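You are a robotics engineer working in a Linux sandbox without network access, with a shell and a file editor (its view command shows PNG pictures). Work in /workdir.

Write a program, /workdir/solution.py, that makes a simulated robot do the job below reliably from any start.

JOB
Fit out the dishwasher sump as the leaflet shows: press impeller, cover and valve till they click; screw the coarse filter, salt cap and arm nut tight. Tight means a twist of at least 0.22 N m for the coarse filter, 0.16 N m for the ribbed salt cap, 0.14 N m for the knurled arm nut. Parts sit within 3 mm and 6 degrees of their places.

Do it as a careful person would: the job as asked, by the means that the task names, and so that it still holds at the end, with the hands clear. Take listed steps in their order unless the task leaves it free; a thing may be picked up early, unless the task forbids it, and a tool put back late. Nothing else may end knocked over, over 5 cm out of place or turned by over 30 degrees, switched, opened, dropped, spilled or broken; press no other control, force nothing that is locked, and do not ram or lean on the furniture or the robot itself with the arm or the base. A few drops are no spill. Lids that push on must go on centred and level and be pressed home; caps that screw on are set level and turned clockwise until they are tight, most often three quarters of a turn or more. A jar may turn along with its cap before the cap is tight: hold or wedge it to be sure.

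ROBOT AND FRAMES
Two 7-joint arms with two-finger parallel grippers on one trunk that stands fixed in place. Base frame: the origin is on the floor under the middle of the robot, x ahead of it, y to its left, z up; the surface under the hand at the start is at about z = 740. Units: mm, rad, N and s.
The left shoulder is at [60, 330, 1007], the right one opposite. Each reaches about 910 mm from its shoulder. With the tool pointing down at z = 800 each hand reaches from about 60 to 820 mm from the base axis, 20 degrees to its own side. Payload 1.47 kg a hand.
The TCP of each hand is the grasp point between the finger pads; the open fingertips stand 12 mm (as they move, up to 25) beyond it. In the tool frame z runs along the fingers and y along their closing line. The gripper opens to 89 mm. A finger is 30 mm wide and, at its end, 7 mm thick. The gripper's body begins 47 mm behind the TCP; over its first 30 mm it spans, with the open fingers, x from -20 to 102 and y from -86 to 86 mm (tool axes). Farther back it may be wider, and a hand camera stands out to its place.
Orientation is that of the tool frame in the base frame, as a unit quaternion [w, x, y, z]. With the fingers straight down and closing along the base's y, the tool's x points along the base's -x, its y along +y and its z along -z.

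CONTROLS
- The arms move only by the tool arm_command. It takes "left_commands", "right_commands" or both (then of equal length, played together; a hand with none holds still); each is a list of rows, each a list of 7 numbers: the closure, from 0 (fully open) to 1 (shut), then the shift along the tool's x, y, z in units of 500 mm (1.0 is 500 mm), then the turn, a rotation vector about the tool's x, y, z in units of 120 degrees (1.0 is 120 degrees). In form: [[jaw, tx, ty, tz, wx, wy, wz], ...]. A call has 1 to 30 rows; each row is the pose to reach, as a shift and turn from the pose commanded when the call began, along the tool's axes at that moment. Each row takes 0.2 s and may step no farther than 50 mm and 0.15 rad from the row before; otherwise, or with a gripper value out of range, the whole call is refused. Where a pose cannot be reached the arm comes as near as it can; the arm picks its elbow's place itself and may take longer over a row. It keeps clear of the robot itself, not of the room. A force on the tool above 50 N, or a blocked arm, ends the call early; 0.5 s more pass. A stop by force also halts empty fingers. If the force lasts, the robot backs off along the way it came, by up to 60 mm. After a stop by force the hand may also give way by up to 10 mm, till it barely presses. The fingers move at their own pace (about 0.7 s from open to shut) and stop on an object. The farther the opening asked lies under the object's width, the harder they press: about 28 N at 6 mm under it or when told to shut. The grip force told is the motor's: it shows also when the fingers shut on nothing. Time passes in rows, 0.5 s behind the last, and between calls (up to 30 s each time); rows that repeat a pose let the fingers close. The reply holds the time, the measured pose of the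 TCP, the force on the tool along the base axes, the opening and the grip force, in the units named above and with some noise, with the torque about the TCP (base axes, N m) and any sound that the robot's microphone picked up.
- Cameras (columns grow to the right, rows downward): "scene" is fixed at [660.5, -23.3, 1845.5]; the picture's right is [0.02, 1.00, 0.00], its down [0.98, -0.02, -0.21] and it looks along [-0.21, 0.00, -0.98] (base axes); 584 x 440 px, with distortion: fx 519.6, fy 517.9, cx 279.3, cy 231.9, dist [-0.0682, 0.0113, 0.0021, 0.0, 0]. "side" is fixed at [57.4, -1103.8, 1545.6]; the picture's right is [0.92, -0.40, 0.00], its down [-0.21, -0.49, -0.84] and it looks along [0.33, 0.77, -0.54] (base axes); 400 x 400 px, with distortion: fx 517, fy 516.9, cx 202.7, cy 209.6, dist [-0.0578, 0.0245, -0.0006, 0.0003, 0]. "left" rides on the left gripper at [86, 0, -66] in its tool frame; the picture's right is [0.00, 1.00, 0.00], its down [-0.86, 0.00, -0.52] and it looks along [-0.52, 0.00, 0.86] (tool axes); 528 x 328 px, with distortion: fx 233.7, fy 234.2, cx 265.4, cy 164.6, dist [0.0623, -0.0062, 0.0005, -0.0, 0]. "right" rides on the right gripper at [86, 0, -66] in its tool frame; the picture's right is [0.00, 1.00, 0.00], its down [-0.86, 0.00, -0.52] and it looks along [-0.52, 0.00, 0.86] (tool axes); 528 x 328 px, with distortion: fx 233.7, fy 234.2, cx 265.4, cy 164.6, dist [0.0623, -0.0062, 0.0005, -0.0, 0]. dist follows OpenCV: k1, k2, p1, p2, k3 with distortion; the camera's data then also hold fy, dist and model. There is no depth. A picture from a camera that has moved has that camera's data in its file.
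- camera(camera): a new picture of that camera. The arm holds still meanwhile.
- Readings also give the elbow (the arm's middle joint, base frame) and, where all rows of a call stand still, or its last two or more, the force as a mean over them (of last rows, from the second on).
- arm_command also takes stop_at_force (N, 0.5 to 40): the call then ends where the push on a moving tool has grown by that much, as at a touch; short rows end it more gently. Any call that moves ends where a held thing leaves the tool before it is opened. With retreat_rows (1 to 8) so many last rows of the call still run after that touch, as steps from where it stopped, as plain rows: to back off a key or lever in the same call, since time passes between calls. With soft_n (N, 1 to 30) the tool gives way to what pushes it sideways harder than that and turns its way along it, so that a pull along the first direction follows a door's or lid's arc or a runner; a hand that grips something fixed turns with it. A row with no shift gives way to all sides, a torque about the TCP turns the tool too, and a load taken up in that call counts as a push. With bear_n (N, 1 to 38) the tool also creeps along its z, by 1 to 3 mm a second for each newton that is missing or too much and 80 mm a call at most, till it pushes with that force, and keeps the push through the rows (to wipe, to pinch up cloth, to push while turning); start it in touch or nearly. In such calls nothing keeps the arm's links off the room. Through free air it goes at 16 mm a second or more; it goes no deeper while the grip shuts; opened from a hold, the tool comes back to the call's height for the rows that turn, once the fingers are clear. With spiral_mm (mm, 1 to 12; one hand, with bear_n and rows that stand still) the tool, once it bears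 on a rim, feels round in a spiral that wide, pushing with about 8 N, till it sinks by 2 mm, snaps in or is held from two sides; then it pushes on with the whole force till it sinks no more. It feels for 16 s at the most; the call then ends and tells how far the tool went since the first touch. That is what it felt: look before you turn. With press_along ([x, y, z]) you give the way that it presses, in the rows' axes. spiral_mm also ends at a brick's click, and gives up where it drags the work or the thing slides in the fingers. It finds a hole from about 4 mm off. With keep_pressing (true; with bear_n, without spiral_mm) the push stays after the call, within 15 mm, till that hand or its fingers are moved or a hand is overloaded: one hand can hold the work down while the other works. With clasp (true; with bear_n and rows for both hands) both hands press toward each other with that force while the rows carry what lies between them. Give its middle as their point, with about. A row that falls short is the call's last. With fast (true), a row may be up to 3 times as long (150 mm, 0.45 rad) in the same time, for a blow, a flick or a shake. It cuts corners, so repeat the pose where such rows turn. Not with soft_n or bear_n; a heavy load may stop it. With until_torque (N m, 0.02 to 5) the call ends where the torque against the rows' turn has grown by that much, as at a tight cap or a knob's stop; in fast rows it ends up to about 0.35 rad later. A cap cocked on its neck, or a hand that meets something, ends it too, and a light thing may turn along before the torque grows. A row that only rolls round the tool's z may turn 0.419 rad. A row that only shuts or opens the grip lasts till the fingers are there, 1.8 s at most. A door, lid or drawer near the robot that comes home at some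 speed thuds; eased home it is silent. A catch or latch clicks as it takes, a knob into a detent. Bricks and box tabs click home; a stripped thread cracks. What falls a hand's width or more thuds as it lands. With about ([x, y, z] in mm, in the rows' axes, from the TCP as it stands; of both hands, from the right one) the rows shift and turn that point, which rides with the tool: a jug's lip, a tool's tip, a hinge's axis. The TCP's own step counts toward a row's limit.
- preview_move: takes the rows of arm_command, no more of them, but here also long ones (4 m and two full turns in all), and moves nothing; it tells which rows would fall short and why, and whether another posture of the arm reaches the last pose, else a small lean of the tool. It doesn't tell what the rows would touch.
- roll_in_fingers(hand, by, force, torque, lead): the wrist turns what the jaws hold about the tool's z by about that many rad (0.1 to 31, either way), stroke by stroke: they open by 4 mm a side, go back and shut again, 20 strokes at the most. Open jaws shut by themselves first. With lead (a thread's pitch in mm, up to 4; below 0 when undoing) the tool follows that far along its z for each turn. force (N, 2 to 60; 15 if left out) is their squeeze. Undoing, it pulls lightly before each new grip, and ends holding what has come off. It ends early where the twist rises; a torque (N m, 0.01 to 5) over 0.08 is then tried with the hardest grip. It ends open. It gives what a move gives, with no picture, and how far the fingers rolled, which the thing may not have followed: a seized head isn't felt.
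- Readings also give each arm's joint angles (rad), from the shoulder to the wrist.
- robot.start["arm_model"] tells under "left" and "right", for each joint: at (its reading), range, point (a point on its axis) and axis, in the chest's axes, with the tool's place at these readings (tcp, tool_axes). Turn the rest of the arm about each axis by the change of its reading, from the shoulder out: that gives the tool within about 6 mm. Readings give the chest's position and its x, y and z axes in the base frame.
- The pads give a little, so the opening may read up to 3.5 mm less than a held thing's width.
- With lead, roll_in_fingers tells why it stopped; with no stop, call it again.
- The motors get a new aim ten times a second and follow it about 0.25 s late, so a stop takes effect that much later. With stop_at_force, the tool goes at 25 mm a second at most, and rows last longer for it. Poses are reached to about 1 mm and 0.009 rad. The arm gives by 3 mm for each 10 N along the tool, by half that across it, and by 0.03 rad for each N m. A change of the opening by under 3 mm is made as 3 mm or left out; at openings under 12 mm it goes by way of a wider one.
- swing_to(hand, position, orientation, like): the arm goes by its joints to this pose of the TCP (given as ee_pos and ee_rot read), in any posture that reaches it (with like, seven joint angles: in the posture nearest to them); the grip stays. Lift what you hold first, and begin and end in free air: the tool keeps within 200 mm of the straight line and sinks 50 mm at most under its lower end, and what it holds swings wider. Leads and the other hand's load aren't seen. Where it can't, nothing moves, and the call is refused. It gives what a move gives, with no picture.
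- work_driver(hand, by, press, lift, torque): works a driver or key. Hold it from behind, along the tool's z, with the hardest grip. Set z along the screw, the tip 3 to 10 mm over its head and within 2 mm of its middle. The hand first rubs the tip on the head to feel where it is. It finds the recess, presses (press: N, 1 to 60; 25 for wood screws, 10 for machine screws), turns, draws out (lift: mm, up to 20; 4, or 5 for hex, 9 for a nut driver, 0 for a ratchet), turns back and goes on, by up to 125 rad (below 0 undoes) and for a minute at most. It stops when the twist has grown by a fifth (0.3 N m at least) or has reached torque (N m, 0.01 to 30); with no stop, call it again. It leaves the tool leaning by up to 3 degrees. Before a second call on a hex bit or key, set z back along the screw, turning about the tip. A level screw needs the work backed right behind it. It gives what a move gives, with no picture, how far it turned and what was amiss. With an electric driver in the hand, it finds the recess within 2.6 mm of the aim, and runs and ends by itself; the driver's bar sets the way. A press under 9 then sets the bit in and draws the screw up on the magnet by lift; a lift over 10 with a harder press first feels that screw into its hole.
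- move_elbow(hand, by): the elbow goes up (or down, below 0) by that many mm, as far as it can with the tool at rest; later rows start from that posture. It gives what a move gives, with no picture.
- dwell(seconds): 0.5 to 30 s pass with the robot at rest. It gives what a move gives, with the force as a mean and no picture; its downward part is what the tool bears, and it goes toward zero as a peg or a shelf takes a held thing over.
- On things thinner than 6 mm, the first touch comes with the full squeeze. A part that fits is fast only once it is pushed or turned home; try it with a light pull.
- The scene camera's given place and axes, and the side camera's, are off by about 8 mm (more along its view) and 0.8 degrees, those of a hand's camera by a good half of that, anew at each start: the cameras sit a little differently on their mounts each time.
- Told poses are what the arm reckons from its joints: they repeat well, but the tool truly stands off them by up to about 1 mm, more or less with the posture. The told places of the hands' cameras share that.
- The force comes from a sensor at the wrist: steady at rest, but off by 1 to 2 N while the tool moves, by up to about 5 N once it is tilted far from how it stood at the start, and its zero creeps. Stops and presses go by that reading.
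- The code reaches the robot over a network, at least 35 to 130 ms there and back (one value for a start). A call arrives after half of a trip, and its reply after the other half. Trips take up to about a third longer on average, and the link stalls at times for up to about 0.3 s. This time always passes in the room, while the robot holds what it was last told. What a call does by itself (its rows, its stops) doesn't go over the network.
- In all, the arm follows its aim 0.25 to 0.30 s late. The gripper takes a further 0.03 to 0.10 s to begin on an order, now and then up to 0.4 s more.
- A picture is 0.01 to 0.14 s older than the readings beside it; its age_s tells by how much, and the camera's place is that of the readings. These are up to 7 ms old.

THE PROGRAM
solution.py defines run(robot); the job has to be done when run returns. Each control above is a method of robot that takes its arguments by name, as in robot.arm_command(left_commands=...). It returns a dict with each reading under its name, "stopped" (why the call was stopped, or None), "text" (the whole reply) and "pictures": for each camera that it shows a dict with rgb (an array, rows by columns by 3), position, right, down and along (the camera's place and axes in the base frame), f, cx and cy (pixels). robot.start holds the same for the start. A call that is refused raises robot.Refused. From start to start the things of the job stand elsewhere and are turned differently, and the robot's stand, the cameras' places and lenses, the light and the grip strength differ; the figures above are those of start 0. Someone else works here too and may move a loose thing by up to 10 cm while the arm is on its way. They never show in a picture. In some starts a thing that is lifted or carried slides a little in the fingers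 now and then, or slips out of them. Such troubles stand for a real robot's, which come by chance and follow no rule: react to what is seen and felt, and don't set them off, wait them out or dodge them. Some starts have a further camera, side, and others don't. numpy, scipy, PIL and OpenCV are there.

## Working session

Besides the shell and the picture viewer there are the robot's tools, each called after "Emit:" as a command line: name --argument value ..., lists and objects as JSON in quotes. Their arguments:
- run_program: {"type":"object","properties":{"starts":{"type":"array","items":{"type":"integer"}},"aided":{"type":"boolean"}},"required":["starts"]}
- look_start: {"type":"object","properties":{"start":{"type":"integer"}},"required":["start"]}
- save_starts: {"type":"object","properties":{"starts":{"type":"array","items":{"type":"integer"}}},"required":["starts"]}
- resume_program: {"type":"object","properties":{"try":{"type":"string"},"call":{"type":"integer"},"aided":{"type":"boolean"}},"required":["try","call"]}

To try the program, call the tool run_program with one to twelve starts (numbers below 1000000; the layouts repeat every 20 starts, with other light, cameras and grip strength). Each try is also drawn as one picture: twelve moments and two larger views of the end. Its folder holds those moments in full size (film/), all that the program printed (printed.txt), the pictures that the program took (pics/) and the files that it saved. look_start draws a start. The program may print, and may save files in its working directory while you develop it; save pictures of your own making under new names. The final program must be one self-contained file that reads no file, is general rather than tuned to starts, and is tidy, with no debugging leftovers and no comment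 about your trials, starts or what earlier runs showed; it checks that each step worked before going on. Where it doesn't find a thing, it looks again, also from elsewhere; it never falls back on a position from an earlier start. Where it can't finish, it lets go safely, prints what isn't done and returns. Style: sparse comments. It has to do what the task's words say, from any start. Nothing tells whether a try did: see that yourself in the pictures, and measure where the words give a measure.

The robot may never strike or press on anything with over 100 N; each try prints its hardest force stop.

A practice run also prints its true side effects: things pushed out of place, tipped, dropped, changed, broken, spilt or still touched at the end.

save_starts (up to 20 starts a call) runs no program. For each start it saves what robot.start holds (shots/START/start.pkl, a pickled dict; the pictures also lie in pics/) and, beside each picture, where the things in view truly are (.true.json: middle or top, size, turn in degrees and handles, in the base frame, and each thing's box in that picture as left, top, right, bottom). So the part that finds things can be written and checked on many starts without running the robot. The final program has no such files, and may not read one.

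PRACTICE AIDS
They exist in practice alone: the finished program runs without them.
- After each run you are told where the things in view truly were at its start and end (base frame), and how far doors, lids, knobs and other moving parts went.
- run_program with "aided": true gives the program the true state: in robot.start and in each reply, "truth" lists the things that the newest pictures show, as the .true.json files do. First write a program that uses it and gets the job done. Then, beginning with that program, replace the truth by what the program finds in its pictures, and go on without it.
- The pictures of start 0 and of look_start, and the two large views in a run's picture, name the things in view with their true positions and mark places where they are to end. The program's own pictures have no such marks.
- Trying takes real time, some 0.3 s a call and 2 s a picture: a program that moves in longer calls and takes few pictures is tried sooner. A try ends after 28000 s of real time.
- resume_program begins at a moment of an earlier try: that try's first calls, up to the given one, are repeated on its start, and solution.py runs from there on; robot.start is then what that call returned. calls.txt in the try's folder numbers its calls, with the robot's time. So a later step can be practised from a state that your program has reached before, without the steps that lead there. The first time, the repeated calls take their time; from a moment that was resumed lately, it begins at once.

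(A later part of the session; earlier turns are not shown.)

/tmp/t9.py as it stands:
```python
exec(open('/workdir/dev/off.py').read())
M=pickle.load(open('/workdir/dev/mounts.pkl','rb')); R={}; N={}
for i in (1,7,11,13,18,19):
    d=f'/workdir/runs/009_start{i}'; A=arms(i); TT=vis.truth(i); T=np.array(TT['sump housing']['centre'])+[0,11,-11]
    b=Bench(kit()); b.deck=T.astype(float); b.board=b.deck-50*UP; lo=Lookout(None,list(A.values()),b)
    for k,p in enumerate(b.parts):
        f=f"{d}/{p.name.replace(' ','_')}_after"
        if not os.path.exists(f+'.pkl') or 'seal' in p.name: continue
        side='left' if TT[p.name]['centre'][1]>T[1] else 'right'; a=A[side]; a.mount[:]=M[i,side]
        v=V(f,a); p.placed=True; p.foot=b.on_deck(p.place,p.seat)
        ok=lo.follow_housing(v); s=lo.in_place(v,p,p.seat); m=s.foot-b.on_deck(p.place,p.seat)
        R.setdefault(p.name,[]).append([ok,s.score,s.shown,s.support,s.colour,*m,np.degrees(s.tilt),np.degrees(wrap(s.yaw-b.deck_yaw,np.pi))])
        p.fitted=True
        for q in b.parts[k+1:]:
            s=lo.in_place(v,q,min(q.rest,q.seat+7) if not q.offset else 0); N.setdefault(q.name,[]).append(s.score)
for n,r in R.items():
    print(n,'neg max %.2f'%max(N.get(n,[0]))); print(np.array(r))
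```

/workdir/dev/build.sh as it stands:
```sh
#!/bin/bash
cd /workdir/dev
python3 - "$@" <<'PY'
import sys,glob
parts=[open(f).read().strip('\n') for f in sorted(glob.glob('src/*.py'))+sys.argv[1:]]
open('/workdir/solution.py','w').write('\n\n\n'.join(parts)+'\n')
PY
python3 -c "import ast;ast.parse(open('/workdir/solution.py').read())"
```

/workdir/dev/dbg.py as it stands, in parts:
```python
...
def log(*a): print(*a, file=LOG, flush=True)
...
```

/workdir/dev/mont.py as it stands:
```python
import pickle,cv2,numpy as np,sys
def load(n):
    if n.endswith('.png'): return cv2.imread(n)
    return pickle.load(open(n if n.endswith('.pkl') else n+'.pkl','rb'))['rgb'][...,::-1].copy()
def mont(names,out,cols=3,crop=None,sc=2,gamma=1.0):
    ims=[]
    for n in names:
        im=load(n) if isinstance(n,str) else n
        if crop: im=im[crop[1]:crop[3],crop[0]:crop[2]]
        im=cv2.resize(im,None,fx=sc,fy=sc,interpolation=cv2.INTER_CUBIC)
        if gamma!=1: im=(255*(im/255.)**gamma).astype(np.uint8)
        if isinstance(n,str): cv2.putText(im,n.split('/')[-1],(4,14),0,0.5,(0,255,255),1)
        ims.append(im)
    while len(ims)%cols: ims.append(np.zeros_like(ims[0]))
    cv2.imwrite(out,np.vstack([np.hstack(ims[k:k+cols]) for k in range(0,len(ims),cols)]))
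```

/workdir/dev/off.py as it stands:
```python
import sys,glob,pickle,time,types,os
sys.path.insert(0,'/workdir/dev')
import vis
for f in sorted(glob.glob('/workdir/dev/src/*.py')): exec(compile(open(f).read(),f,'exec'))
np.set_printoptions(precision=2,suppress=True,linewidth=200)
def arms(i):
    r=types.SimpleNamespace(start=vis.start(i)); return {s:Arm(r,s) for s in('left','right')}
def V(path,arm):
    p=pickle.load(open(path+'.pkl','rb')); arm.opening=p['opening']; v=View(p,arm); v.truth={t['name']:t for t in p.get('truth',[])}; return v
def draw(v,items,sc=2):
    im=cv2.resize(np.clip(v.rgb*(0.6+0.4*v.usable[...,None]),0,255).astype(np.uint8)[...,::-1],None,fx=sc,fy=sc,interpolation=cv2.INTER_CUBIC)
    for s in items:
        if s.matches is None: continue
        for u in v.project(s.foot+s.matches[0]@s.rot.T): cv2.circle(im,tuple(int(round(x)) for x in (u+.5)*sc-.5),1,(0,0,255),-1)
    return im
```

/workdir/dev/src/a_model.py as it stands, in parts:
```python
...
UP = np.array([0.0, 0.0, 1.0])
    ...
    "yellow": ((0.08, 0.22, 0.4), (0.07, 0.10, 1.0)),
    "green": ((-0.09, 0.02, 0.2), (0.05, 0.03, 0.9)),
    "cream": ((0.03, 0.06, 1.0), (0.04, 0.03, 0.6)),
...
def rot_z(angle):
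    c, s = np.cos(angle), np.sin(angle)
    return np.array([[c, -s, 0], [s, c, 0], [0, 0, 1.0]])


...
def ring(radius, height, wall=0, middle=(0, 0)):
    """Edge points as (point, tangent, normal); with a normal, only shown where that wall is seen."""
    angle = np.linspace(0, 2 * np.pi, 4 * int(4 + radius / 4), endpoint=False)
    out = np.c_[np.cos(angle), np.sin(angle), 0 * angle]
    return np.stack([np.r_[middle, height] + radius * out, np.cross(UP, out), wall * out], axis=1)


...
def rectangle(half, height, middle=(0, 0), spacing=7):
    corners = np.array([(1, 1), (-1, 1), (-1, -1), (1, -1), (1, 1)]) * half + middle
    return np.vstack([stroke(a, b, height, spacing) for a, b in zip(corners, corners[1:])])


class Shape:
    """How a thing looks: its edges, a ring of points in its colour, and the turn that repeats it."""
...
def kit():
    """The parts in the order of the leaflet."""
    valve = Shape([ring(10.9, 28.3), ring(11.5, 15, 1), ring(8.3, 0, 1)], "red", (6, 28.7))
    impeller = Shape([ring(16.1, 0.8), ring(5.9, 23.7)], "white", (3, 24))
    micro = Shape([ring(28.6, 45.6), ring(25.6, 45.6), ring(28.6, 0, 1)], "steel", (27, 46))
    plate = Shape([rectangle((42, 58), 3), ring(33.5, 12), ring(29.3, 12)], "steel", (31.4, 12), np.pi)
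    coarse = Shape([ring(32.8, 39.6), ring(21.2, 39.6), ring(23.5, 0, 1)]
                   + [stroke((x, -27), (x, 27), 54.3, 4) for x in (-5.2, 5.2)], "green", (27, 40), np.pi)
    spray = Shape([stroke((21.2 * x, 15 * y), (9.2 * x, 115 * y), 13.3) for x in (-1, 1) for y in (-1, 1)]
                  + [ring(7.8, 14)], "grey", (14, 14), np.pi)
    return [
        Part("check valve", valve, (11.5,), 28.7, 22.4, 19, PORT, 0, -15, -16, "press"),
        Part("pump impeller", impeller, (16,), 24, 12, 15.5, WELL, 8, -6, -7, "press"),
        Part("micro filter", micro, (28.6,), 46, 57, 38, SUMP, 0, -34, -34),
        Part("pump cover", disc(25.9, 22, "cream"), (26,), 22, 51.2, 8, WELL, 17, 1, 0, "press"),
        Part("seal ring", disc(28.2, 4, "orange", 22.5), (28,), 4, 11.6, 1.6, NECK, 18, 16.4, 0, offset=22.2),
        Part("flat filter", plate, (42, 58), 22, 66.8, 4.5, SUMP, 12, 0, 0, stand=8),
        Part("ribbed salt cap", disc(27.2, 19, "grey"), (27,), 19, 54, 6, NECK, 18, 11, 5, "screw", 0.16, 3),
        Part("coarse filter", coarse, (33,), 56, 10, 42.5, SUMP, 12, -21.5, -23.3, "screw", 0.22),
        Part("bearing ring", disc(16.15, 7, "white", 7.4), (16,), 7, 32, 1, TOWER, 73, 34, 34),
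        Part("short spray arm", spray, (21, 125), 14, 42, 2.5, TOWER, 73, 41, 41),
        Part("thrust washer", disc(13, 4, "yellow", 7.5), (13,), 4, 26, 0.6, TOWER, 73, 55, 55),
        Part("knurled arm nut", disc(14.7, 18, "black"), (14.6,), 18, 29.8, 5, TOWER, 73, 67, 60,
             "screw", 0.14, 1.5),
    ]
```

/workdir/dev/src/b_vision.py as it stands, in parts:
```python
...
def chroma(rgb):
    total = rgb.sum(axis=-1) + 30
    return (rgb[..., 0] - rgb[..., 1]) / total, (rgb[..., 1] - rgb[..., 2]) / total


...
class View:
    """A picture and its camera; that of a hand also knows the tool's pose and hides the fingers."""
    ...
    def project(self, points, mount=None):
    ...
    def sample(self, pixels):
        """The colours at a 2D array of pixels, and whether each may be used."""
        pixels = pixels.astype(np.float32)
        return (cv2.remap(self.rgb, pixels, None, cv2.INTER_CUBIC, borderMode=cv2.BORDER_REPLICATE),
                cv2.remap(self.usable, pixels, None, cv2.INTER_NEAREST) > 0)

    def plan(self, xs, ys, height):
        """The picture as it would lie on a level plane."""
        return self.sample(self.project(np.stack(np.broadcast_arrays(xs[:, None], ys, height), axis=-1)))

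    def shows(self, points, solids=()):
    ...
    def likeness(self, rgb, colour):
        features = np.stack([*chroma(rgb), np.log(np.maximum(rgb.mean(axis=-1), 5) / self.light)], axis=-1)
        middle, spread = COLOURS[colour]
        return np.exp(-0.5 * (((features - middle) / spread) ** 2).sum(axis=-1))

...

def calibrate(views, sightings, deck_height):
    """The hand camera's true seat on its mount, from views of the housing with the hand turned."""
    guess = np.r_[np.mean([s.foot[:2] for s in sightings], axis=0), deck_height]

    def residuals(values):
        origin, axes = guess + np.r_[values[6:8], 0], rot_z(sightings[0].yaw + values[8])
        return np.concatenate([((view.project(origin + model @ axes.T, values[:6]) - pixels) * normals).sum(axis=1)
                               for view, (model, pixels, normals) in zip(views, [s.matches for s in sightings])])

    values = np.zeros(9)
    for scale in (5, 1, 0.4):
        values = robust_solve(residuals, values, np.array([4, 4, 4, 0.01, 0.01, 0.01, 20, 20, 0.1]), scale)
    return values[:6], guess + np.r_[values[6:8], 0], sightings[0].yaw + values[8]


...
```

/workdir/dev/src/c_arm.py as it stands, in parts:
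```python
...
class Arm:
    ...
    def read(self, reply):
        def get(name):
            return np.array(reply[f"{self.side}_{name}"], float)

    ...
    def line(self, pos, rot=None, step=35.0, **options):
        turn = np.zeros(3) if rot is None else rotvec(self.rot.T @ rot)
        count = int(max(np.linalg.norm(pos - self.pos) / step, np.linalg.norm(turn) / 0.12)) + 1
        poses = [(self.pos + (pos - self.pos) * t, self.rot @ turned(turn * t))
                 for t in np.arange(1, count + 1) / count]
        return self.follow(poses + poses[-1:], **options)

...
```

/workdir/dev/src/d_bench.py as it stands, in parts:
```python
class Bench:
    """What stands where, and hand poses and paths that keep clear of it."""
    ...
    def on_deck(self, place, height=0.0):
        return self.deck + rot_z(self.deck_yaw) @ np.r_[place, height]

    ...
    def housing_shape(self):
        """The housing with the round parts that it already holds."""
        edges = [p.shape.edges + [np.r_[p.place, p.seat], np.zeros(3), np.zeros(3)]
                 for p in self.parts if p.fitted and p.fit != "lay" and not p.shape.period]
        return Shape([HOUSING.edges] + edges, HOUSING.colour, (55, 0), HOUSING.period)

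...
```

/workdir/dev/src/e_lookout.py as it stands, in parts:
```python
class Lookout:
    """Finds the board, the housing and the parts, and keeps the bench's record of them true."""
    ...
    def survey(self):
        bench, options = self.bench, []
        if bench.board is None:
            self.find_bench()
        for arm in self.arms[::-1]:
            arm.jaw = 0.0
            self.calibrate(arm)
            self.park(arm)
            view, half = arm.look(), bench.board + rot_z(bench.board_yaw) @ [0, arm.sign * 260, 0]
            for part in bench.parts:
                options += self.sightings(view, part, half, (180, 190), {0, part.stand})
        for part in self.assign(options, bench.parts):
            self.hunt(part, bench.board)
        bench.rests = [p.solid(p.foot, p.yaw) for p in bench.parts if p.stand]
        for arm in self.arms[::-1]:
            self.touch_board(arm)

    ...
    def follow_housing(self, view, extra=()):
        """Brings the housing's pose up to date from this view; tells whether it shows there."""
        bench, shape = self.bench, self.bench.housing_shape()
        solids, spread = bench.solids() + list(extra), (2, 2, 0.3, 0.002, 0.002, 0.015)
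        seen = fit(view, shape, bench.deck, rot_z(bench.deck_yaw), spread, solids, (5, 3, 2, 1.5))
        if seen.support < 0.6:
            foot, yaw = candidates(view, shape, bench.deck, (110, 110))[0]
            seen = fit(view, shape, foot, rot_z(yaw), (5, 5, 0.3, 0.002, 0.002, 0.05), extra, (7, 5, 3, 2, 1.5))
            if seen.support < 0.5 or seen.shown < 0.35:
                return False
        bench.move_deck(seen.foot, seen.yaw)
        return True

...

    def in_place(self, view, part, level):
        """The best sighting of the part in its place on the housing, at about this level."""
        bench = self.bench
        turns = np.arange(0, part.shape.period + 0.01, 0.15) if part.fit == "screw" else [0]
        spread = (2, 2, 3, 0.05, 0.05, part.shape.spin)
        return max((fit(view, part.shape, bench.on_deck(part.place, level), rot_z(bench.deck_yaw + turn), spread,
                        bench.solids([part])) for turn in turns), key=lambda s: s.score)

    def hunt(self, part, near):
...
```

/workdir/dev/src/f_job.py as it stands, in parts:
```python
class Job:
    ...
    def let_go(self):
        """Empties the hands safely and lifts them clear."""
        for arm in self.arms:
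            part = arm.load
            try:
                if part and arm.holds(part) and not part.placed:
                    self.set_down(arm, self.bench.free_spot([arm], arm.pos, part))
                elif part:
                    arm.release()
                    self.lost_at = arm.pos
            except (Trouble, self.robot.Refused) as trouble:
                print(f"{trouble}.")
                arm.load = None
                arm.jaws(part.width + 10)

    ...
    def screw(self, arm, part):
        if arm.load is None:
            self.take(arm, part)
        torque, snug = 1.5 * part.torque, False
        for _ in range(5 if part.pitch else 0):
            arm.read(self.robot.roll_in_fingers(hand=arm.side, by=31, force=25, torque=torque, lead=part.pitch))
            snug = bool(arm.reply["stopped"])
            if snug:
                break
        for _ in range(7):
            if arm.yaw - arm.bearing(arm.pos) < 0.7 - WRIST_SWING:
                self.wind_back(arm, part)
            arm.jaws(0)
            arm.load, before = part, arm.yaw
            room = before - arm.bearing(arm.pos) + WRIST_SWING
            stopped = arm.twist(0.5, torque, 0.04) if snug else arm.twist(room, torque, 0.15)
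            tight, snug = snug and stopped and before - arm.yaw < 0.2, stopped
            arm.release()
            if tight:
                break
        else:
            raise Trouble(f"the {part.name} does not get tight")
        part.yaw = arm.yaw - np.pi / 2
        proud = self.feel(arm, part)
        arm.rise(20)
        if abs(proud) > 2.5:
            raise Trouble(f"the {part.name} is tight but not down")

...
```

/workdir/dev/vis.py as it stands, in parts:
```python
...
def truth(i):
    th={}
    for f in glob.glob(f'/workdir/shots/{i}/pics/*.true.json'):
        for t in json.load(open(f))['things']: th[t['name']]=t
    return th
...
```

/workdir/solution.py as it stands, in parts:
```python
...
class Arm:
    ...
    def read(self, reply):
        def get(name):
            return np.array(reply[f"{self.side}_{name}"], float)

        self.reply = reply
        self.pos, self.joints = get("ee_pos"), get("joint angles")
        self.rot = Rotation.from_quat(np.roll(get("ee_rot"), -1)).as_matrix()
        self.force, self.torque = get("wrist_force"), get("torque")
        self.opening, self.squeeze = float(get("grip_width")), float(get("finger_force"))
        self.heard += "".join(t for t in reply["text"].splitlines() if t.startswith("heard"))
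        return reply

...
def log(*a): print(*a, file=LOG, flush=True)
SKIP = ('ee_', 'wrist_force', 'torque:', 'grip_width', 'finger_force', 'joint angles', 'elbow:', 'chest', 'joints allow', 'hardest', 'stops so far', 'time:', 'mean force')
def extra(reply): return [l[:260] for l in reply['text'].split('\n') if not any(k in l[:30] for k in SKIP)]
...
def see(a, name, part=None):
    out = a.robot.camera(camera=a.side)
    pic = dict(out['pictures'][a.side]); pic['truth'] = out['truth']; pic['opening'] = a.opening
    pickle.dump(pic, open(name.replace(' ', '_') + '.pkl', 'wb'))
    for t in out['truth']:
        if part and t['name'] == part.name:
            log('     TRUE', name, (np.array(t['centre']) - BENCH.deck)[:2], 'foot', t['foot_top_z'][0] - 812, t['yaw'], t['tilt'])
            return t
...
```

```bash
cd /workdir/dev && cat > /tmp/t10.py <<'EOF'
exec(open('/workdir/dev/off.py').read())
from mont import mont
M=pickle.load(open('/workdir/dev/mounts.pkl','rb')); IM=[]
for i,n in ((1,'flat_filter_look'),(7,'flat_filter_look'),(13,'flat_filter_after')):
    A=arms(i); a=A['left']; a.mount[:]=M[i,'left']; v=V(f'/workdir/runs/009_start{i}/{n}',a)
    t=v.truth['flat filter']; c=np.array(t['centre']); z=t['foot_top_z'][1]
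    xs=c[0]+np.arange(-40,40,.2); ys=c[1]+np.arange(-70,70,.2)
    im=np.clip(v.plan(xs,ys,z)[0],0,255).astype(np.uint8)[...,::-1].copy()
    for k in range(-70,71,10):
        cv2.line(im,((k+70)*5,0),((k+70)*5,400),(0,255,255) if k else (0,0,255),1); cv2.line(im,(0,(k+40)*5),(700,(k+40)*5),(0,255,255) if k else (0,0,255),1)
    IM.append(im); print(v.origin-c)
IM.append(cv2.resize(pickle.load(open('/workdir/runs/009_start7/ribbed_salt_cap_after.pkl','rb'))['rgb'][...,::-1],(700,400)))
mont(IM,'/tmp/b02.png',2,sc=1)
EOF
python3 /tmp/t10.py; grep -A16 "== ribbed" ../runs/009_start7/log.txt | cut -c1-200
```

```text
[ -0.3  87.1 146.9]
[  0.6  86.3 147.1]
[ -1.8  86.9 150.9]
== ribbed salt cap
     TRUE ribbed salt cap_look [ -85. -290.] foot -50.0 -90.0 0
243 grip [ -84.9 -289.6  -21.8] F [0.3 0.1 0.6] Tz 0.01 w 53.8 27.6 
247 hover [-45.4 -91.   67.7] F [0.4 0.  0.2] Tz 0.0 w 53.8 27.8 
     TRUE ribbed salt cap_hover [-45. -91.] foot 39.0 -84.0 0
254 bear foot 18.2 [-45.4 -91.6  46.2] F [-0.2  0.4  5.2] Tz -0.01 w 53.8 27.7 
     TRUE ribbed salt cap_stuck [-45. -92.] foot 18.0 -84.0 0
259 spiral foot 11.7 [-47.6 -91.   39.7] F [ 1.  -0.4  1. ] Tz 0.0 w 53.8 27.4 ['the right tool went since the first touch: [-2.3, 0.6, -6.6]', 'stopped in row 3 (right hand): it sank and bears again,
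319 roll foot 7.7 [-46.8 -91.4  35.7] F [0.5 0.  0.4] Tz 0.01 w 67.1 0.1 ['fingers rolled: 12.339', 'strokes: 7', 'stopped: the twist at the wrist rose to the torque asked for']
     TRUE ribbed salt cap_roll0 [-48. -92.] foot 5.0 -75.0 0
321 regrip [-46.8 -91.4  35.8] F [ 0.5 -0.2  0.6] Tz 0.01 w 53.8 27.5 
322 check turn from -1.40 to -0.37 foot 7.8 [-46.8 -91.4  35.8] F [0.4 0.3 0.5] Tz -0.27 w 53.8 27.6 ['stopped in row 3 (right hand): the torque grew by the amount asked; the commanded pose is now the
324 open [-47.  -91.3  34.6] F [ 0.5 -0.2  0.2] Tz 0.01 w 64.0 0.2 
     TRUE ribbed salt cap_after [-48. -92.] foot 5.0 -77.0 0
== coarse filter
     TRUE coarse filter_look [-75. 290.] foot -50.0 -90.0 0
338 grip [-75.4 290.2  17.6] F [ 0.3  0.2 -0.3] Tz 0.0 w 10.1 28.1 
```

View /tmp/b02.png

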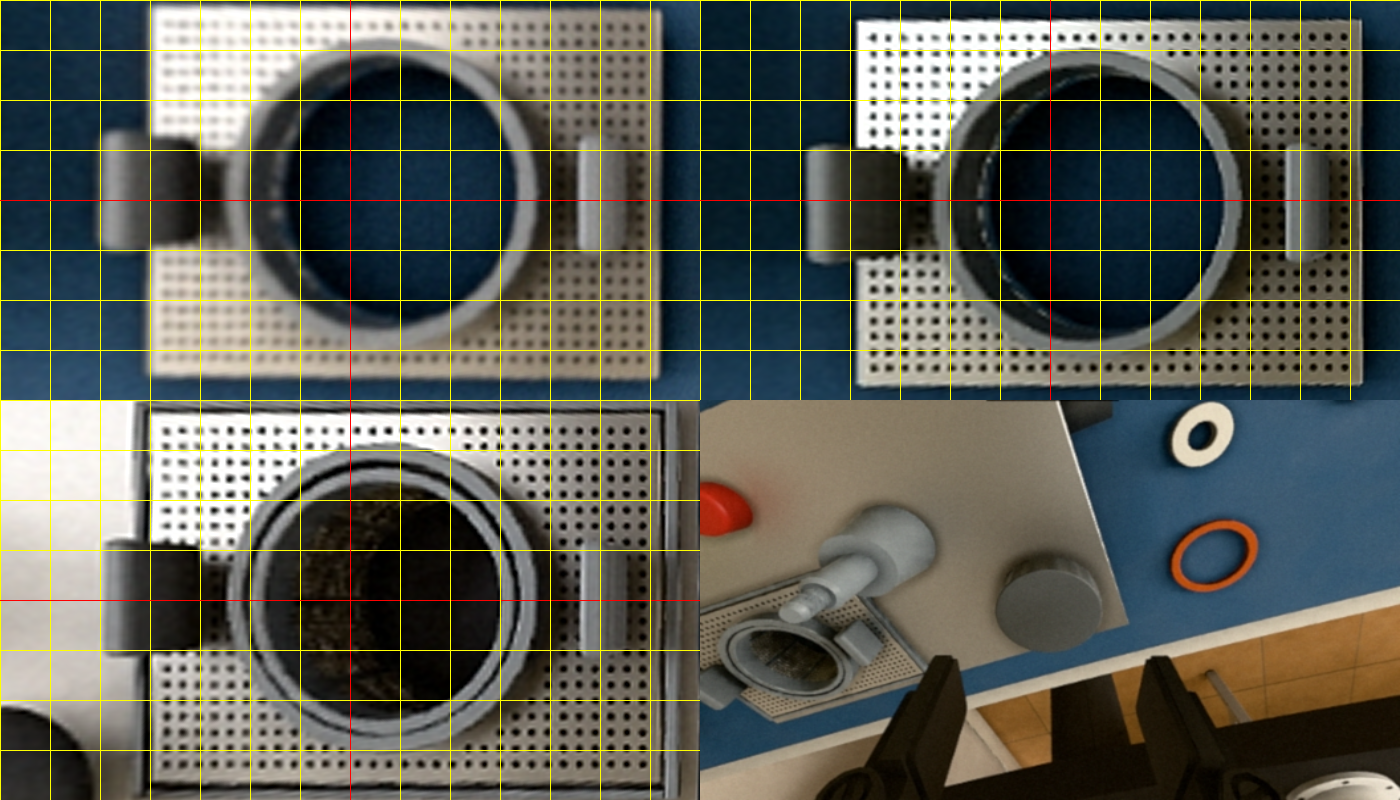

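```bash
cd /workdir/dev && python3 - <<'EOF'
def sub(f,a,b,n=1):
    s=open(f).read(); assert s.count(a)>=1,(f,a); open(f,'w').write(s.replace(a,b,n))
sub('src/a_model.py','''    plate = Shape([rectangle((42, 58), 3), ring(33.5, 12), ring(29.3, 12)], "steel", (31.4, 12), np.pi)''',
'''    plate = Shape([rectangle((42, 58), 3), ring(33.5, 12), ring(29.3, 12)]
                  + [rectangle((11.6, 2.6), 21.6, (0, y), 2.5) for y in (-48, 48)], "steel", (31.4, 12), np.pi)''')
sub('src/e_lookout.py','''        spread = (2, 2, 3, 0.05, 0.05, part.shape.spin)
        return max((fit(view, part.shape, bench.on_deck(part.place, level), rot_z(bench.deck_yaw + turn), spread,
                        bench.solids([part])) for turn in turns), key=lambda s: s.score)''','''        spread = (2, 2, 3, 0.05, 0.05, part.shape.spin)
        solids = bench.solids([p for p in bench.parts if p.place == part.place])
        return max((fit(view, part.shape, bench.on_deck(part.place, level), rot_z(bench.deck_yaw + turn), spread,
                        solids) for turn in turns), key=lambda s: s.score)''')
EOF
cat > /tmp/t11.py <<'EOF'
exec(open('/workdir/dev/off.py').read())
from mont import mont
M=pickle.load(open('/workdir/dev/mounts.pkl','rb')); IM=[]
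for i in (1,7,11,13,18,19):
    d=f'/workdir/runs/009_start{i}'; A=arms(i); TT=vis.truth(i); T=np.array(TT['sump housing']['centre'])+[0,11,-11]
    b=Bench(kit()); b.deck=T.astype(float); b.board=b.deck-50*UP; lo=Lookout(None,list(A.values()),b); out=[]
    for k,p in enumerate(b.parts):
        f=f"{d}/{p.name.replace(' ','_')}_after"
        if not os.path.exists(f+'.pkl') or 'seal' in p.name: continue
        side='left' if TT[p.name]['centre'][1]>T[1] else 'right'; a=A[side]; a.mount[:]=M[i,side]
        v=V(f,a); p.placed=True; p.foot=b.on_deck(p.place,p.seat)
        s=fit(v,b.housing_shape(),b.deck,rot_z(b.deck_yaw),(2,2,.3,.002,.002,.015),b.solids(),(5,3,2,1.5))
        out.append('%.2f/%.2f'%(s.shown,s.support))
        if s.support<0.66: IM.append(draw(v,[s],1))
        lo.follow_housing(v); p.fitted=True
    print(i,*out,(b.deck-T),np.degrees(b.deck_yaw).round(1),v.truth['sump housing']['centre']-T+[0,11,0],v.truth['sump housing']['yaw'])
print(len(IM)); mont(IM[:6],'/tmp/b03.png',2,sc=1.4)
EOF
python3 /tmp/t11.py; python3 /tmp/t9.py | grep -A6 "flat\|coarse"
```

```text
1 0.62/0.87 0.50/0.89 0.50/0.81 0.35/0.81 0.42/0.80 0.11/0.88 0.16/0.95 0.23/0.76 0.16/0.76 0.17/0.76 0.21/0.86 [0.71 0.75 0.  ] 0.1 [ 0.  0. 11.] -90.0
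7 0.58/0.90 0.48/0.94 0.45/0.94 0.37/0.86 0.38/0.89 0.14/0.40 0.15/0.93 0.21/0.76 0.16/0.77 0.15/0.87 0.22/0.86 [-1.36 -0.16  0.  ] -0.2 [-1.  0. 11.] -90.0
11 0.65/0.90 0.48/0.94 0.55/0.88 0.41/0.83 0.43/0.88 0.17/0.82 0.21/0.82 0.17/0.78 0.16/0.80 0.22/0.86 [0.03 0.04 0.  ] -0.7 [ 0.  0. 11.] -90.0
13 0.59/0.91 0.46/0.93 0.51/0.94 0.42/0.86 0.43/0.88 0.20/0.78 0.15/0.95 0.20/0.84 0.16/0.80 0.15/0.80 0.22/0.88 [-0.21 -0.27  0.  ] -0.6 [-1.  0. 11.] -90.0
18 0.63/0.90 0.53/0.92 0.58/0.79 0.42/0.84 0.43/0.86 0.30/0.82 0.25/0.80 0.24/0.84 0.18/0.80 0.16/0.79 0.22/0.90 [-0.66 -0.54  0.  ] -0.7 [-1.  0. 11.] -91.0
19 0.65/0.89 0.56/0.95 0.53/0.88 0.37/0.84 0.43/0.86 0.20/0.83 0.17/0.89 0.17/0.81 0.18/0.89 0.16/0.92 0.21/0.90 [0.36 0.72 0.  ] -0.7 [-1.  0. 11.] -91.0
1
flat filter neg max 0.47
[[ 1.    0.67  1.    0.67  0.92  0.09 -0.46 -0.36  0.66  0.18]
 [ 1.    0.8   1.    0.8   0.89 -0.85  0.47 -0.64  0.37  0.08]
 [ 1.    0.78  1.    0.78  0.93 -0.04  0.56 -0.13  0.39  0.11]
 [ 1.    0.8   1.    0.8   0.91 -0.54 -0.33 -0.25  0.56  0.04]
 [ 1.    0.24  1.    0.37  0.15 -0.6   1.16  2.15  2.89 -0.2 ]
 [ 1.    0.77  1.    0.77  0.98  0.63 -0.83 -0.75  0.41  0.19]]
--
coarse filter neg max 0.26
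[[  1.     0.75   0.89   0.76   0.66   0.37  -0.2    0.24   0.23  23.45]
 [  1.     0.58   0.91   0.85   0.2   -0.06  -0.62   0.91   0.49  22.82]
 [  1.     0.67   0.91   0.83   0.35  -0.09  -0.43   0.54   0.48  20.62]
 [  1.     0.48   0.89   0.7    0.2    0.5    0.5    0.77   2.09 -59.5 ]
 [  1.     0.73   0.91   0.83   0.46   0.33  -0.41   0.84   0.21  25.27]]
bearing ring neg max 0.37
```

View /tmp/b03.png

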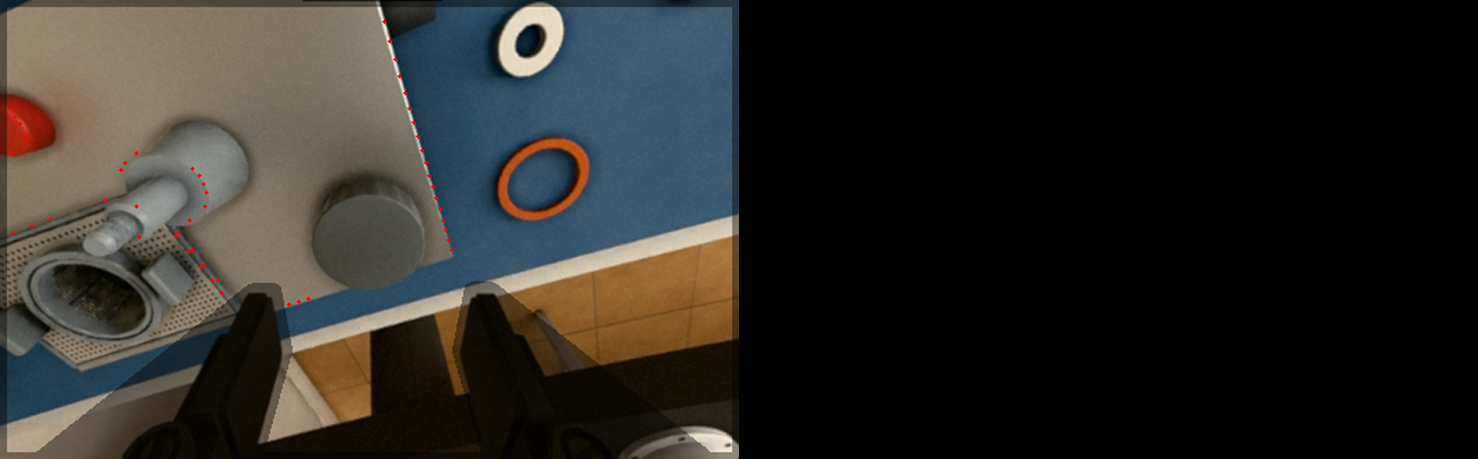

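```bash
cd /workdir/dev && python3 - <<'EOF'
def sub(f,a,b,n=1):
    s=open(f).read(); assert s.count(a)>=1,(f,a); open(f,'w').write(s.replace(a,b,n))
sub('src/e_lookout.py','''        seen = fit(view, shape, bench.deck, rot_z(bench.deck_yaw), spread, solids, (5, 3, 2, 1.5))
        if seen.support < 0.6:''','''        seen = max((fit(view, shape, bench.on_deck(shift), rot_z(bench.deck_yaw), spread, solids, (5, 3, 2, 1.5))
                    for shift in ((0, 0), (2.5, 0), (-2.5, 0), (0, 2.5), (0, -2.5))), key=lambda s: s.support)
        if seen.support < 0.6:''')
EOF
cat > /tmp/t12.py <<'EOF'
exec(open('/workdir/dev/off.py').read())
M=pickle.load(open('/workdir/dev/mounts.pkl','rb')); R={}
for d in sorted(glob.glob('/workdir/runs/00[89]_*')):
    i=int(d.split('start')[1]); A=arms(i); TT=vis.truth(i); T=np.array(TT['sump housing']['centre'])+[0,11,-61]
    for p in kit():
      for kind in ('look','after','hover'):
        side='left' if TT[p.name]['centre'][1]>T[1] else 'right'; a=A[side]; a.mount[:]=M[i,side]
        f=f"{d}/{p.name.replace(' ','_')}_{kind}"
        if not os.path.exists(f+'.pkl'): continue
        v=V(f,a); t=v.truth.get(p.name)
        if not t: continue
        c=np.r_[t['centre'][:2],t['foot_top_z'][0]]; pts=c+p.shape.patch; ok=v.shows(pts)
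        if ok.sum()<3: continue
        rgb=v.sample(v.project(pts)[None])[0][0][ok]
        ft=np.median(np.stack([*chroma(rgb), np.log(np.maximum(rgb.mean(axis=-1), 5) / v.light)], axis=-1),axis=0)
        R.setdefault((p.name,p.shape.colour,kind),[]).append([*ft,np.median(v.likeness(rgb,p.shape.colour))])
for n,r in R.items(): r=np.array(r); print('%-45s'%str(n),r.mean(0)[:3],r.min(0),r.max(0)[:3])
EOF
python3 /tmp/t12.py; python3 /tmp/t9.py | grep -A6 "cap"
```

```text
('check valve', 'red', 'look')                [0.39 0.04 0.27] [0.34 0.02 0.18 0.88] [0.43 0.06 0.34]
('pump impeller', 'white', 'look')            [0.02 0.03 1.12] [0.01 0.02 1.01 0.84] [0.04 0.05 1.21]
('micro filter', 'steel', 'look')             [-0.    0.    0.87] [-0.01 -0.01  0.76  0.83] [0.01 0.02 0.97]
('pump cover', 'cream', 'look')               [0.03 0.06 1.  ] [0.02 0.05 0.87 0.86] [0.05 0.07 1.09]
('seal ring', 'orange', 'look')               [0.35 0.2  0.04] [ 0.32  0.16 -0.01  0.7 ] [0.36 0.23 0.08]
('flat filter', 'steel', 'look')              [0.   0.01 0.79] [-0.01 -0.01  0.67  0.85] [0.01 0.03 0.89]
('ribbed salt cap', 'grey', 'look')           [0.   0.02 0.1 ] [-0.01 -0.    0.07  0.7 ] [0.02 0.03 0.13]
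('coarse filter', 'green', 'look')            [-0.08  0.02  0.15] [-0.1   0.    0.06  0.58] [-0.06  0.04  0.26]
('bearing ring', 'white', 'look')             [0.01 0.03 0.74] [-0.    0.    0.62  0.62] [0.03 0.04 0.86]
('short spray arm', 'grey', 'look')           [0.01 0.02 0.38] [-0.01 -0.    0.33  0.72] [0.02 0.04 0.43]
('thrust washer', 'yellow', 'look')           [0.1  0.24 0.54] [0.08 0.16 0.33 0.52] [0.12 0.32 0.63]
('knurled arm nut', 'black', 'look')          [ 0.03  0.04 -0.73] [-0.01  0.   -1.33  0.55] [ 0.08  0.11 -0.12]
('check valve', 'red', 'after')               [0.37 0.04 0.15] [0.35 0.03 0.11 0.92] [0.42 0.05 0.18]
('check valve', 'red', 'hover')               [0.19 0.03 0.01] [ 0.17  0.01 -0.08  0.3 ] [0.22 0.04 0.06]
('pump impeller', 'white', 'after')           [0.02 0.03 1.13] [0.01 0.02 1.07 0.88] [0.03 0.05 1.22]
('pump impeller', 'white', 'hover')           [0.02 0.03 0.44] [0.02 0.02 0.3  0.68] [0.04 0.05 0.59]
('micro filter', 'steel', 'after')            [-0.    0.01  0.73] [-0.01 -0.    0.65  0.88] [0.01 0.02 0.84]
('micro filter', 'steel', 'hover')            [0.   0.01 0.47] [-0.01  0.    0.17  0.91] [0.02 0.03 0.64]
('pump cover', 'cream', 'after')              [0.03 0.06 1.08] [0.02 0.06 1.04 0.89] [0.04 0.07 1.12]
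('pump cover', 'cream', 'hover')              [0.04 0.08 0.63] [0.02 0.07 0.58 0.4 ] [0.05 0.09 0.7 ]
('seal ring', 'orange', 'after')              [0.35 0.2  0.2 ] [0.35 0.18 0.16 0.79] [0.36 0.22 0.23]
('seal ring', 'orange', 'hover')              [0.35 0.2  0.2 ] [0.35 0.18 0.16 0.75] [0.36 0.23 0.23]
('flat filter', 'steel', 'after')             [-0.   0.   0.6] [-0.01 -0.    0.42  0.89] [0.01 0.02 0.7 ]
('flat filter', 'steel', 'hover')             [0.   0.01 0.54] [-0.01 -0.    0.41  0.89] [0.01 0.02 0.66]
('ribbed salt cap', 'grey', 'after')          [ 0.01  0.02 -0.03] [ 0.    0.01 -0.14  0.78] [0.02 0.03 0.07]
('ribbed salt cap', 'grey', 'hover')          [ 0.02  0.03 -0.15] [ 0.01  0.01 -0.22  0.65] [ 0.02  0.04 -0.06]
('coarse filter', 'green', 'after')           [-0.14  0.03 -0.23] [-0.17  0.01 -0.31  0.2 ] [-0.12  0.05 -0.16]
('coarse filter', 'green', 'hover')           [-0.1   0.04 -0.38] [-0.14  0.02 -0.54  0.02] [-0.08  0.06 -0.31]
('bearing ring', 'white', 'after')            [0.02 0.03 0.79] [0.01 0.02 0.73 0.86] [0.03 0.05 0.82]
('bearing ring', 'white', 'hover')            [0.03 0.04 0.61] [0.02 0.03 0.55 0.76] [0.04 0.05 0.65]
('short spray arm', 'grey', 'after')          [0.01 0.02 0.37] [0.01 0.01 0.26 0.83] [0.02 0.04 0.42]
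('short spray arm', 'grey', 'hover')          [0.02 0.02 0.39] [ 0.01  0.01 -0.01  0.68] [0.03 0.05 0.5 ]
('thrust washer', 'yellow', 'after')          [0.11 0.22 0.54] [0.09 0.18 0.48 0.31] [0.14 0.33 0.61]
('thrust washer', 'yellow', 'hover')          [0.09 0.17 0.36] [0.07 0.1  0.07 0.33] [0.14 0.34 0.51]
('knurled arm nut', 'black', 'after')         [ 0.07  0.08 -1.06] [ 0.06  0.05 -1.18  0.51] [ 0.08  0.13 -0.96]
('knurled arm nut', 'black', 'hover')         [ 0.03  0.04 -0.06] [ 0.01  0.01 -1.36  0.22] [0.1  0.16 0.29]
ribbed salt cap neg max 0.27
[[ 1.    0.85  1.    0.85  0.86 -0.03  0.13  0.58  0.25  0.  ]
 [ 1.    0.83  1.    0.83  0.79  0.58 -0.07  0.93  1.18  0.  ]
 [ 1.    0.88  1.    0.88  0.91  0.25  0.16  0.26  1.16 -0.  ]
 [ 1.    0.83  1.    0.83  0.87  0.03  0.31 -0.05  1.44 -0.01]
 [ 1.    0.9   1.    0.9   0.97  0.01 -0.99  0.14  2.18 -0.  ]
 [ 1.    0.87  1.    0.87  0.84  0.02  0.01  0.37  0.37  0.  ]]
```

```bash
cd /workdir/dev && python3 - <<'EOF'
def sub(f,a,b,n=1):
    s=open(f).read(); assert s.count(a)>=1,(f,a); open(f,'w').write(s.replace(a,b,n))
sub('src/a_model.py','"green": ((-0.09, 0.02, 0.2), (0.05, 0.03, 0.9))','"green": ((-0.11, 0.025, 0.0), (0.055, 0.035, 0.9))')
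EOF
cat > dbg.py <<'EOF'
import pickle, functools, traceback, copy
np.set_printoptions(precision=1, suppress=True, linewidth=220)
LOG = open('log.txt', 'w')
class G: job = None; n = 0; t = 0; depth = 0; step = 'start'; truth = {}; last = None
def log(*a): print('%4.0f' % G.t, ' ' * G.depth, *a, file=LOG, flush=True)
SKIP = ('ee_', 'wrist_force', 'torque:', 'grip_width', 'finger_force', 'joint angles', 'elbow:', 'chest', 'joints allow', 'hardest', 'stops so far', 'time:', 'mean force')
def extra(reply): return [l[:200] for l in reply['text'].split('\n') if l and not any(k in l[:30] for k in SKIP)]
def rel(p):
    d = G.job.bench.deck
    return p - d if d is not None else p
def state(a): return '%s %s yaw %.2f F %s Tz %.2f w %.1f/%.0f' % (a.side[0], rel(a.pos), a.yaw, a.force, a.torque[2], a.opening, a.squeeze)
_read = Arm.read
def read(self, reply):
    out = _read(self, reply); G.t = reply.get('time', G.t)
    if G.job and reply is not G.last and extra(reply): log('!', state(self), extra(reply))
    G.last = reply
    return out
Arm.read = read
def look(self):
    out = self.robot.camera(camera=self.side)
    pic = dict(out['pictures'][self.side]); v = View(pic, self); G.n += 1
    G.truth = {t['name']: t for t in out.get('truth', [])}
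    b = G.job.bench
    pic.update(truth=out.get('truth', []), opening=self.opening, side=self.side, mount=self.mount.copy(), bias=self.bias, hold=self.hold, load=self.load and self.load.name,
               camera_place=self.camera_place, camera_axes=self.camera_axes,
               bench=dict(board=b.board, board_yaw=b.board_yaw, deck=copy.copy(b.deck), deck_yaw=b.deck_yaw, parts=[(p.foot, p.yaw, p.placed, p.fitted) for p in b.parts]))
    name = '%03d_%s' % (G.n, G.step.replace(' ', '_'))
    pickle.dump(pic, open(name + '.pkl', 'wb'))
    t = G.truth.get(G.step)
    log('look', name, *(['TRUE', rel(np.r_[t['centre'][:2], t['foot_top_z'][0]]), t['yaw'] + 90, 'tilt', t['tilt']] if t else []))
    return v
Arm.look = look
def show(x):
    if isinstance(x, Part): return x.name + ('@%s %.0f' % (rel(x.foot), np.degrees(x.yaw)) if x.foot is not None else '')
    if isinstance(x, Arm): return state(x)
    if isinstance(x, Sighting): return 'seen %s score %.2f (%.2f %.2f %.2f) tilt %.1f yaw %.1f' % (rel(x.foot), x.score, x.shown, x.support, x.colour, np.degrees(x.tilt), np.degrees(x.yaw))
    if isinstance(x, View): return ''
    if isinstance(x, float): return '%.2f' % x
    if isinstance(x, list): return '[' + ', '.join(show(k) for k in x[:6]) + ']' if not (x and isinstance(x[0], tuple)) else ''
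    return str(x)
def trace(cls, name, enter=False, after=None):
    f = getattr(cls, name)
    @functools.wraps(f)
    def g(self, *a, **k):
        if name == 'install': G.step = a[0].name
        if enter: log('>', name, *[show(x) for x in a])
        G.depth += 1
        try: out = f(self, *a, **k)
        except Exception as e:
            G.depth -= 1; log('X', name, repr(e)[:300]); raise
        G.depth -= 1
        log('<', name, *([state(self)] if cls is Arm else []), *[show(x) for x in a], k or '', '->', show(out) if out is not None else '', after(self, *a) if after else '')
        return out
    setattr(cls, name, g)
def deck(lo, *a):
    t = G.truth.get('sump housing'); b = lo.bench
    return 'deck %s %.1f' % (b.deck, np.degrees(b.deck_yaw)) + (' true %s %s' % (np.array(t['centre'][:2]) + [0, 11], t['yaw'] + 90) if t else '')
for n in ('install', 'let_go', 'set_down'): trace(Job, n, True)
for n in ('grip', 'insert', 'feel', 'press', 'screw', 'lay', 'wind_back'): trace(Job, n)
trace(Lookout, 'hunt', True)
for n in ('locate', 'in_place', 'assign', 'line_up'): trace(Lookout, n, after=(lambda lo, a: 'hold %s' % a.hold) if n == 'line_up' else None)
trace(Lookout, 'follow_housing', after=deck)
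trace(Lookout, 'calibrate', after=lambda lo, a: 'mount %s %s ' % (a.mount[:3], np.degrees(a.mount[3:])) + deck(lo))
trace(Lookout, 'touch_board', after=lambda lo, a: 'bias %.1f' % a.bias)
for n in ('lower', 'twist', 'release'): trace(Arm, n)
_assign = Lookout.assign.__wrapped__
def assign(self, options, parts):
    out = _assign(self, options, parts)
    if parts: log('assign', [show(p) for p in parts if p not in out], 'left', [p.name for p in out])
    return out
Lookout.assign = assign
_fit = fit
def fit(view, shape, *a, **k):
    s = _fit(view, shape, *a, **k)
    if traceback.extract_stack(limit=2)[0].name in ('line_up', 'locate'): log('  fit', show(s))
    return s
ONLY = None
def run(robot):
    G.job = job = Job(robot)
    if ONLY:
        inst = job.install
        job.install = lambda p: inst(p) if any(k in p.name for k in ONLY) else None
    try: undone = job.do()
    except Exception:
        log(traceback.format_exc()); raise
    log('UNDONE', undone); print('undone', len(undone), undone[:1])
EOF
echo "ONLY = ('seal',)" > /tmp/only.py; ./build.sh dbg.py /tmp/only.py; python3 -m pyflakes ../solution.py 2>/dev/null | head
```

```text
(no output)
```

Emit:
run_program --starts '[20,22,24]' --aided true

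```text
start 20: the program ran to its end; ended at 117 s after 72 calls; force stops 3, the hardest at 50 N; side effects: none; picture: runs/010_start20/film.png
truly, at the start (base frame, mm): micro filter middle [463.0, 135.0, 785.0], turned -90.0 degrees; flat filter middle [598.0, 180.0, 781.0], turned -90.0 degrees; seal ring middle [453.0, -265.0, 764.0], turned -90.0 degrees; bearing ring middle [538.0, -265.0, 765.0], turned -90.0 degrees; short spray arm middle [538.0, -440.0, 769.0], turned 0.0 degrees; thrust washer middle [538.0, -345.0, 764.0], turned -90.0 degrees; pump impeller middle [628.0, 305.0, 774.0], turned -90.0 degrees; pump cover middle [543.0, 305.0, 773.0], turned -90.0 degrees; check valve middle [463.0, 305.0, 776.0], turned -90.0 degrees; coarse filter middle [463.0, 225.0, 790.0], turned -90.0 degrees; ribbed salt cap middle [453.0, -355.0, 771.0], turned -90.0 degrees; knurled arm nut middle [613.0, -305.0, 771.0], turned -90.0 degrees; sump housing middle [538.0, -76.0, 823.0], turned -90.0 degrees; sump kit board middle [538.0, -65.0, 755.0], turned -90.0 degrees; sump leaflet middle [817.0, -27.0, 873.0], turned -92.0 degrees
truly, at the end (base frame, mm): micro filter middle [463.0, 135.0, 785.0], turned -90.0 degrees; flat filter middle [598.0, 180.0, 781.0], turned -90.0 degrees; seal ring middle [493.0, -157.0, 814.0], turned -97.0 degrees; bearing ring middle [538.0, -265.0, 765.0], turned -90.0 degrees; short spray arm middle [538.0, -440.0, 769.0], turned 0.0 degrees; thrust washer middle [538.0, -345.0, 764.0], turned -90.0 degrees; pump impeller middle [628.0, 305.0, 774.0], turned -90.0 degrees; pump cover middle [543.0, 305.0, 773.0], turned -90.0 degrees; check valve middle [463.0, 305.0, 776.0], turned -90.0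 degrees; coarse filter middle [463.0, 225.0, 790.0], turned -90.0 degrees; ribbed salt cap middle [453.0, -355.0, 771.0], turned -90.0 degrees; knurled arm nut middle [613.0, -305.0, 771.0], turned -90.0 degrees; sump housing middle [538.0, -76.0, 823.0], turned -90.0 degrees; sump kit board middle [538.0, -65.0, 755.0], turned -90.0 degrees; sump leaflet middle [817.0, -27.0, 873.0], turned -92.0 degrees
undone 11 ['check valve']

start 22: the program crashed; ended at 157 s after 88 calls; force stops 0; side effects: none; picture: runs/010_start22/film.png
truly, at the start (base frame, mm): micro filter middle [563.0, 185.0, 785.0], turned -90.0 degrees; flat filter middle [698.0, 230.0, 781.0], turned -90.0 degrees; seal ring middle [553.0, -215.0, 764.0], turned -90.0 degrees; bearing ring middle [638.0, -215.0, 765.0], turned -90.0 degrees; short spray arm middle [638.0, -390.0, 769.0], turned 0.0 degrees; thrust washer middle [638.0, -295.0, 764.0], turned -90.0 degrees; pump impeller middle [728.0, 355.0, 774.0], turned -90.0 degrees; pump cover middle [643.0, 355.0, 773.0], turned -90.0 degrees; check valve middle [563.0, 355.0, 776.0], turned -90.0 degrees; coarse filter middle [563.0, 275.0, 790.0], turned -90.0 degrees; ribbed salt cap middle [553.0, -305.0, 771.0], turned -90.0 degrees; knurled arm nut middle [713.0, -255.0, 771.0], turned -90.0 degrees; sump housing middle [638.0, -26.0, 823.0], turned -90.0 degrees; sump kit board middle [638.0, -15.0, 755.0], turned -90.0 degrees
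truly, at the end (base frame, mm): micro filter middle [563.0, 185.0, 785.0], turned -90.0 degrees; flat filter middle [698.0, 230.0, 781.0], turned -90.0 degrees; seal ring middle [587.0, -84.0, 826.0], turned -126.0 degrees; bearing ring middle [638.0, -215.0, 765.0], turned -90.0 degrees; short spray arm middle [638.0, -390.0, 769.0], turned 0.0 degrees; thrust washer middle [638.0, -295.0, 764.0], turned -90.0 degrees; pump impeller middle [728.0, 355.0, 774.0], turned -90.0 degrees; pump cover middle [643.0, 355.0, 773.0], turned -90.0 degrees; check valve middle [563.0, 355.0, 776.0], turned -90.0 degrees; coarse filter middle [563.0, 275.0, 790.0], turned -90.0 degrees; ribbed salt cap middle [553.0, -305.0, 771.0], turned -90.0 degrees; knurled arm nut middle [713.0, -255.0, 771.0], turned -90.0 degrees; sump housing middle [638.0, -26.0, 823.0], turned -90.0 degrees; sump kit board middle [638.0, -15.0, 755.0], turned -90.0 degrees
the fingers met something at the seal ring.
the seal ring has slipped out.
the seal ring is not to be seen.
Traceback (most recent call last):
  File "solution.py", line 1253, in run
    try: undone = job.do()
                  ~~~~~~^^
  File "solution.py", line 1158, in do
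    if not self.attempt(6, self.install, part):
           ~~~~~~~~~~~~^^^^^^^^^^^^^^^^^^^^^^^
  File "solution.py", line 960, in attempt
    step(*args)
    ~~~~^^^^^^^
  File "solution.py", line 1252, in <lambda>
    job.install = lambda p: inst(p) if any(k in p.name for k in ONLY) else None
                            ~~~~^^^
  File "solution.py", line 1218, in g
    try: out = f(self, *a, **k)
               ~^^^^^^^^^^^^^^^
  File "solution.py", line 988, in install
    arm = self.hand_for(part)
  File "solution.py", line 1001, in hand_for
    ends = [part.foot + (part.height + 45) * UP, bench.on_deck(part.place, part.entry + part.depth + 22)]
            ~~~~~~~~~~^~~~~~~~~~~~~~~~~~~~~~~~~
TypeError: unsupported operand type(s) for +: 'NoneType' and 'float'

start 24: the program crashed; ended at 189 s after 107 calls; force stops 3, the hardest at 50 N; side effects: none; picture: runs/010_start24/film.png
truly, at the start (base frame, mm): micro filter middle [563.0, 85.0, 785.0], turned -90.0 degrees; flat filter middle [698.0, 130.0, 781.0], turned -90.0 degrees; seal ring middle [553.0, -315.0, 764.0], turned -90.0 degrees; bearing ring middle [638.0, -315.0, 765.0], turned -90.0 degrees; short spray arm middle [638.0, -490.0, 769.0], turned 0.0 degrees; thrust washer middle [638.0, -395.0, 764.0], turned -90.0 degrees; pump impeller middle [728.0, 255.0, 774.0], turned -90.0 degrees; pump cover middle [643.0, 255.0, 773.0], turned -90.0 degrees; check valve middle [563.0, 255.0, 776.0], turned -90.0 degrees; coarse filter middle [563.0, 175.0, 790.0], turned -90.0 degrees; ribbed salt cap middle [553.0, -405.0, 771.0], turned -90.0 degrees; knurled arm nut middle [713.0, -355.0, 771.0], turned -90.0 degrees; sump housing middle [638.0, -126.0, 823.0], turned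 -90.0 degrees; sump kit board middle [638.0, -115.0, 755.0], turned -90.0 degrees
truly, at the end (base frame, mm): micro filter middle [615.0, 113.0, 785.0], turned -92.0 degrees; flat filter middle [698.0, 130.0, 781.0], turned -90.0 degrees; seal ring middle [594.0, -209.0, 826.0], turned -98.0 degrees; bearing ring middle [638.0, -315.0, 765.0], turned -90.0 degrees; short spray arm middle [638.0, -490.0, 769.0], turned 0.0 degrees; thrust washer middle [638.0, -395.0, 764.0], turned -90.0 degrees; pump impeller middle [728.0, 255.0, 774.0], turned -90.0 degrees; pump cover middle [643.0, 255.0, 773.0], turned -90.0 degrees; check valve middle [563.0, 255.0, 776.0], turned -90.0 degrees; coarse filter middle [563.0, 175.0, 790.0], turned -90.0 degrees; ribbed salt cap middle [553.0, -405.0, 771.0], turned -90.0 degrees; knurled arm nut middle [713.0, -355.0, 771.0], turned -90.0 degrees; sump housing middle [638.0, -126.0, 823.0], turned -90.0 degrees; sump kit board middle [638.0, -115.0, 755.0], turned -90.0 degrees; sump leaflet middle [916.0, -35.0, 873.0], turned -92.0 degrees
the seal ring does not sit right.
the seal ring is not where it was.
the seal ring is not where it was.
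the seal ring is not to be seen.
Traceback (most recent call last):
  File "solution.py", line 1253, in run
    try: undone = job.do()
                  ~~~~~~^^
  File "solution.py", line 1158, in do
    if not self.attempt(6, self.install, part):
           ~~~~~~~~~~~~^^^^^^^^^^^^^^^^^^^^^^^
  File "solution.py", line 960, in attempt
    step(*args)
    ~~~~^^^^^^^
  File "solution.py", line 1252, in <lambda>
    job.install = lambda p: inst(p) if any(k in p.name for k in ONLY) else None
                            ~~~~^^^
  File "solution.py", line 1218, in g
    try: out = f(self, *a, **k)
               ~^^^^^^^^^^^^^^^
  File "solution.py", line 988, in install
    arm = self.hand_for(part)
  File "solution.py", line 1001, in hand_for
    ends = [part.foot + (part.height + 45) * UP, bench.on_deck(part.place, part.entry + part.depth + 22)]
            ~~~~~~~~~~^~~~~~~~~~~~~~~~~~~~~~~~~
TypeError: unsupported operand type(s) for +: 'NoneType' and 'float'
```

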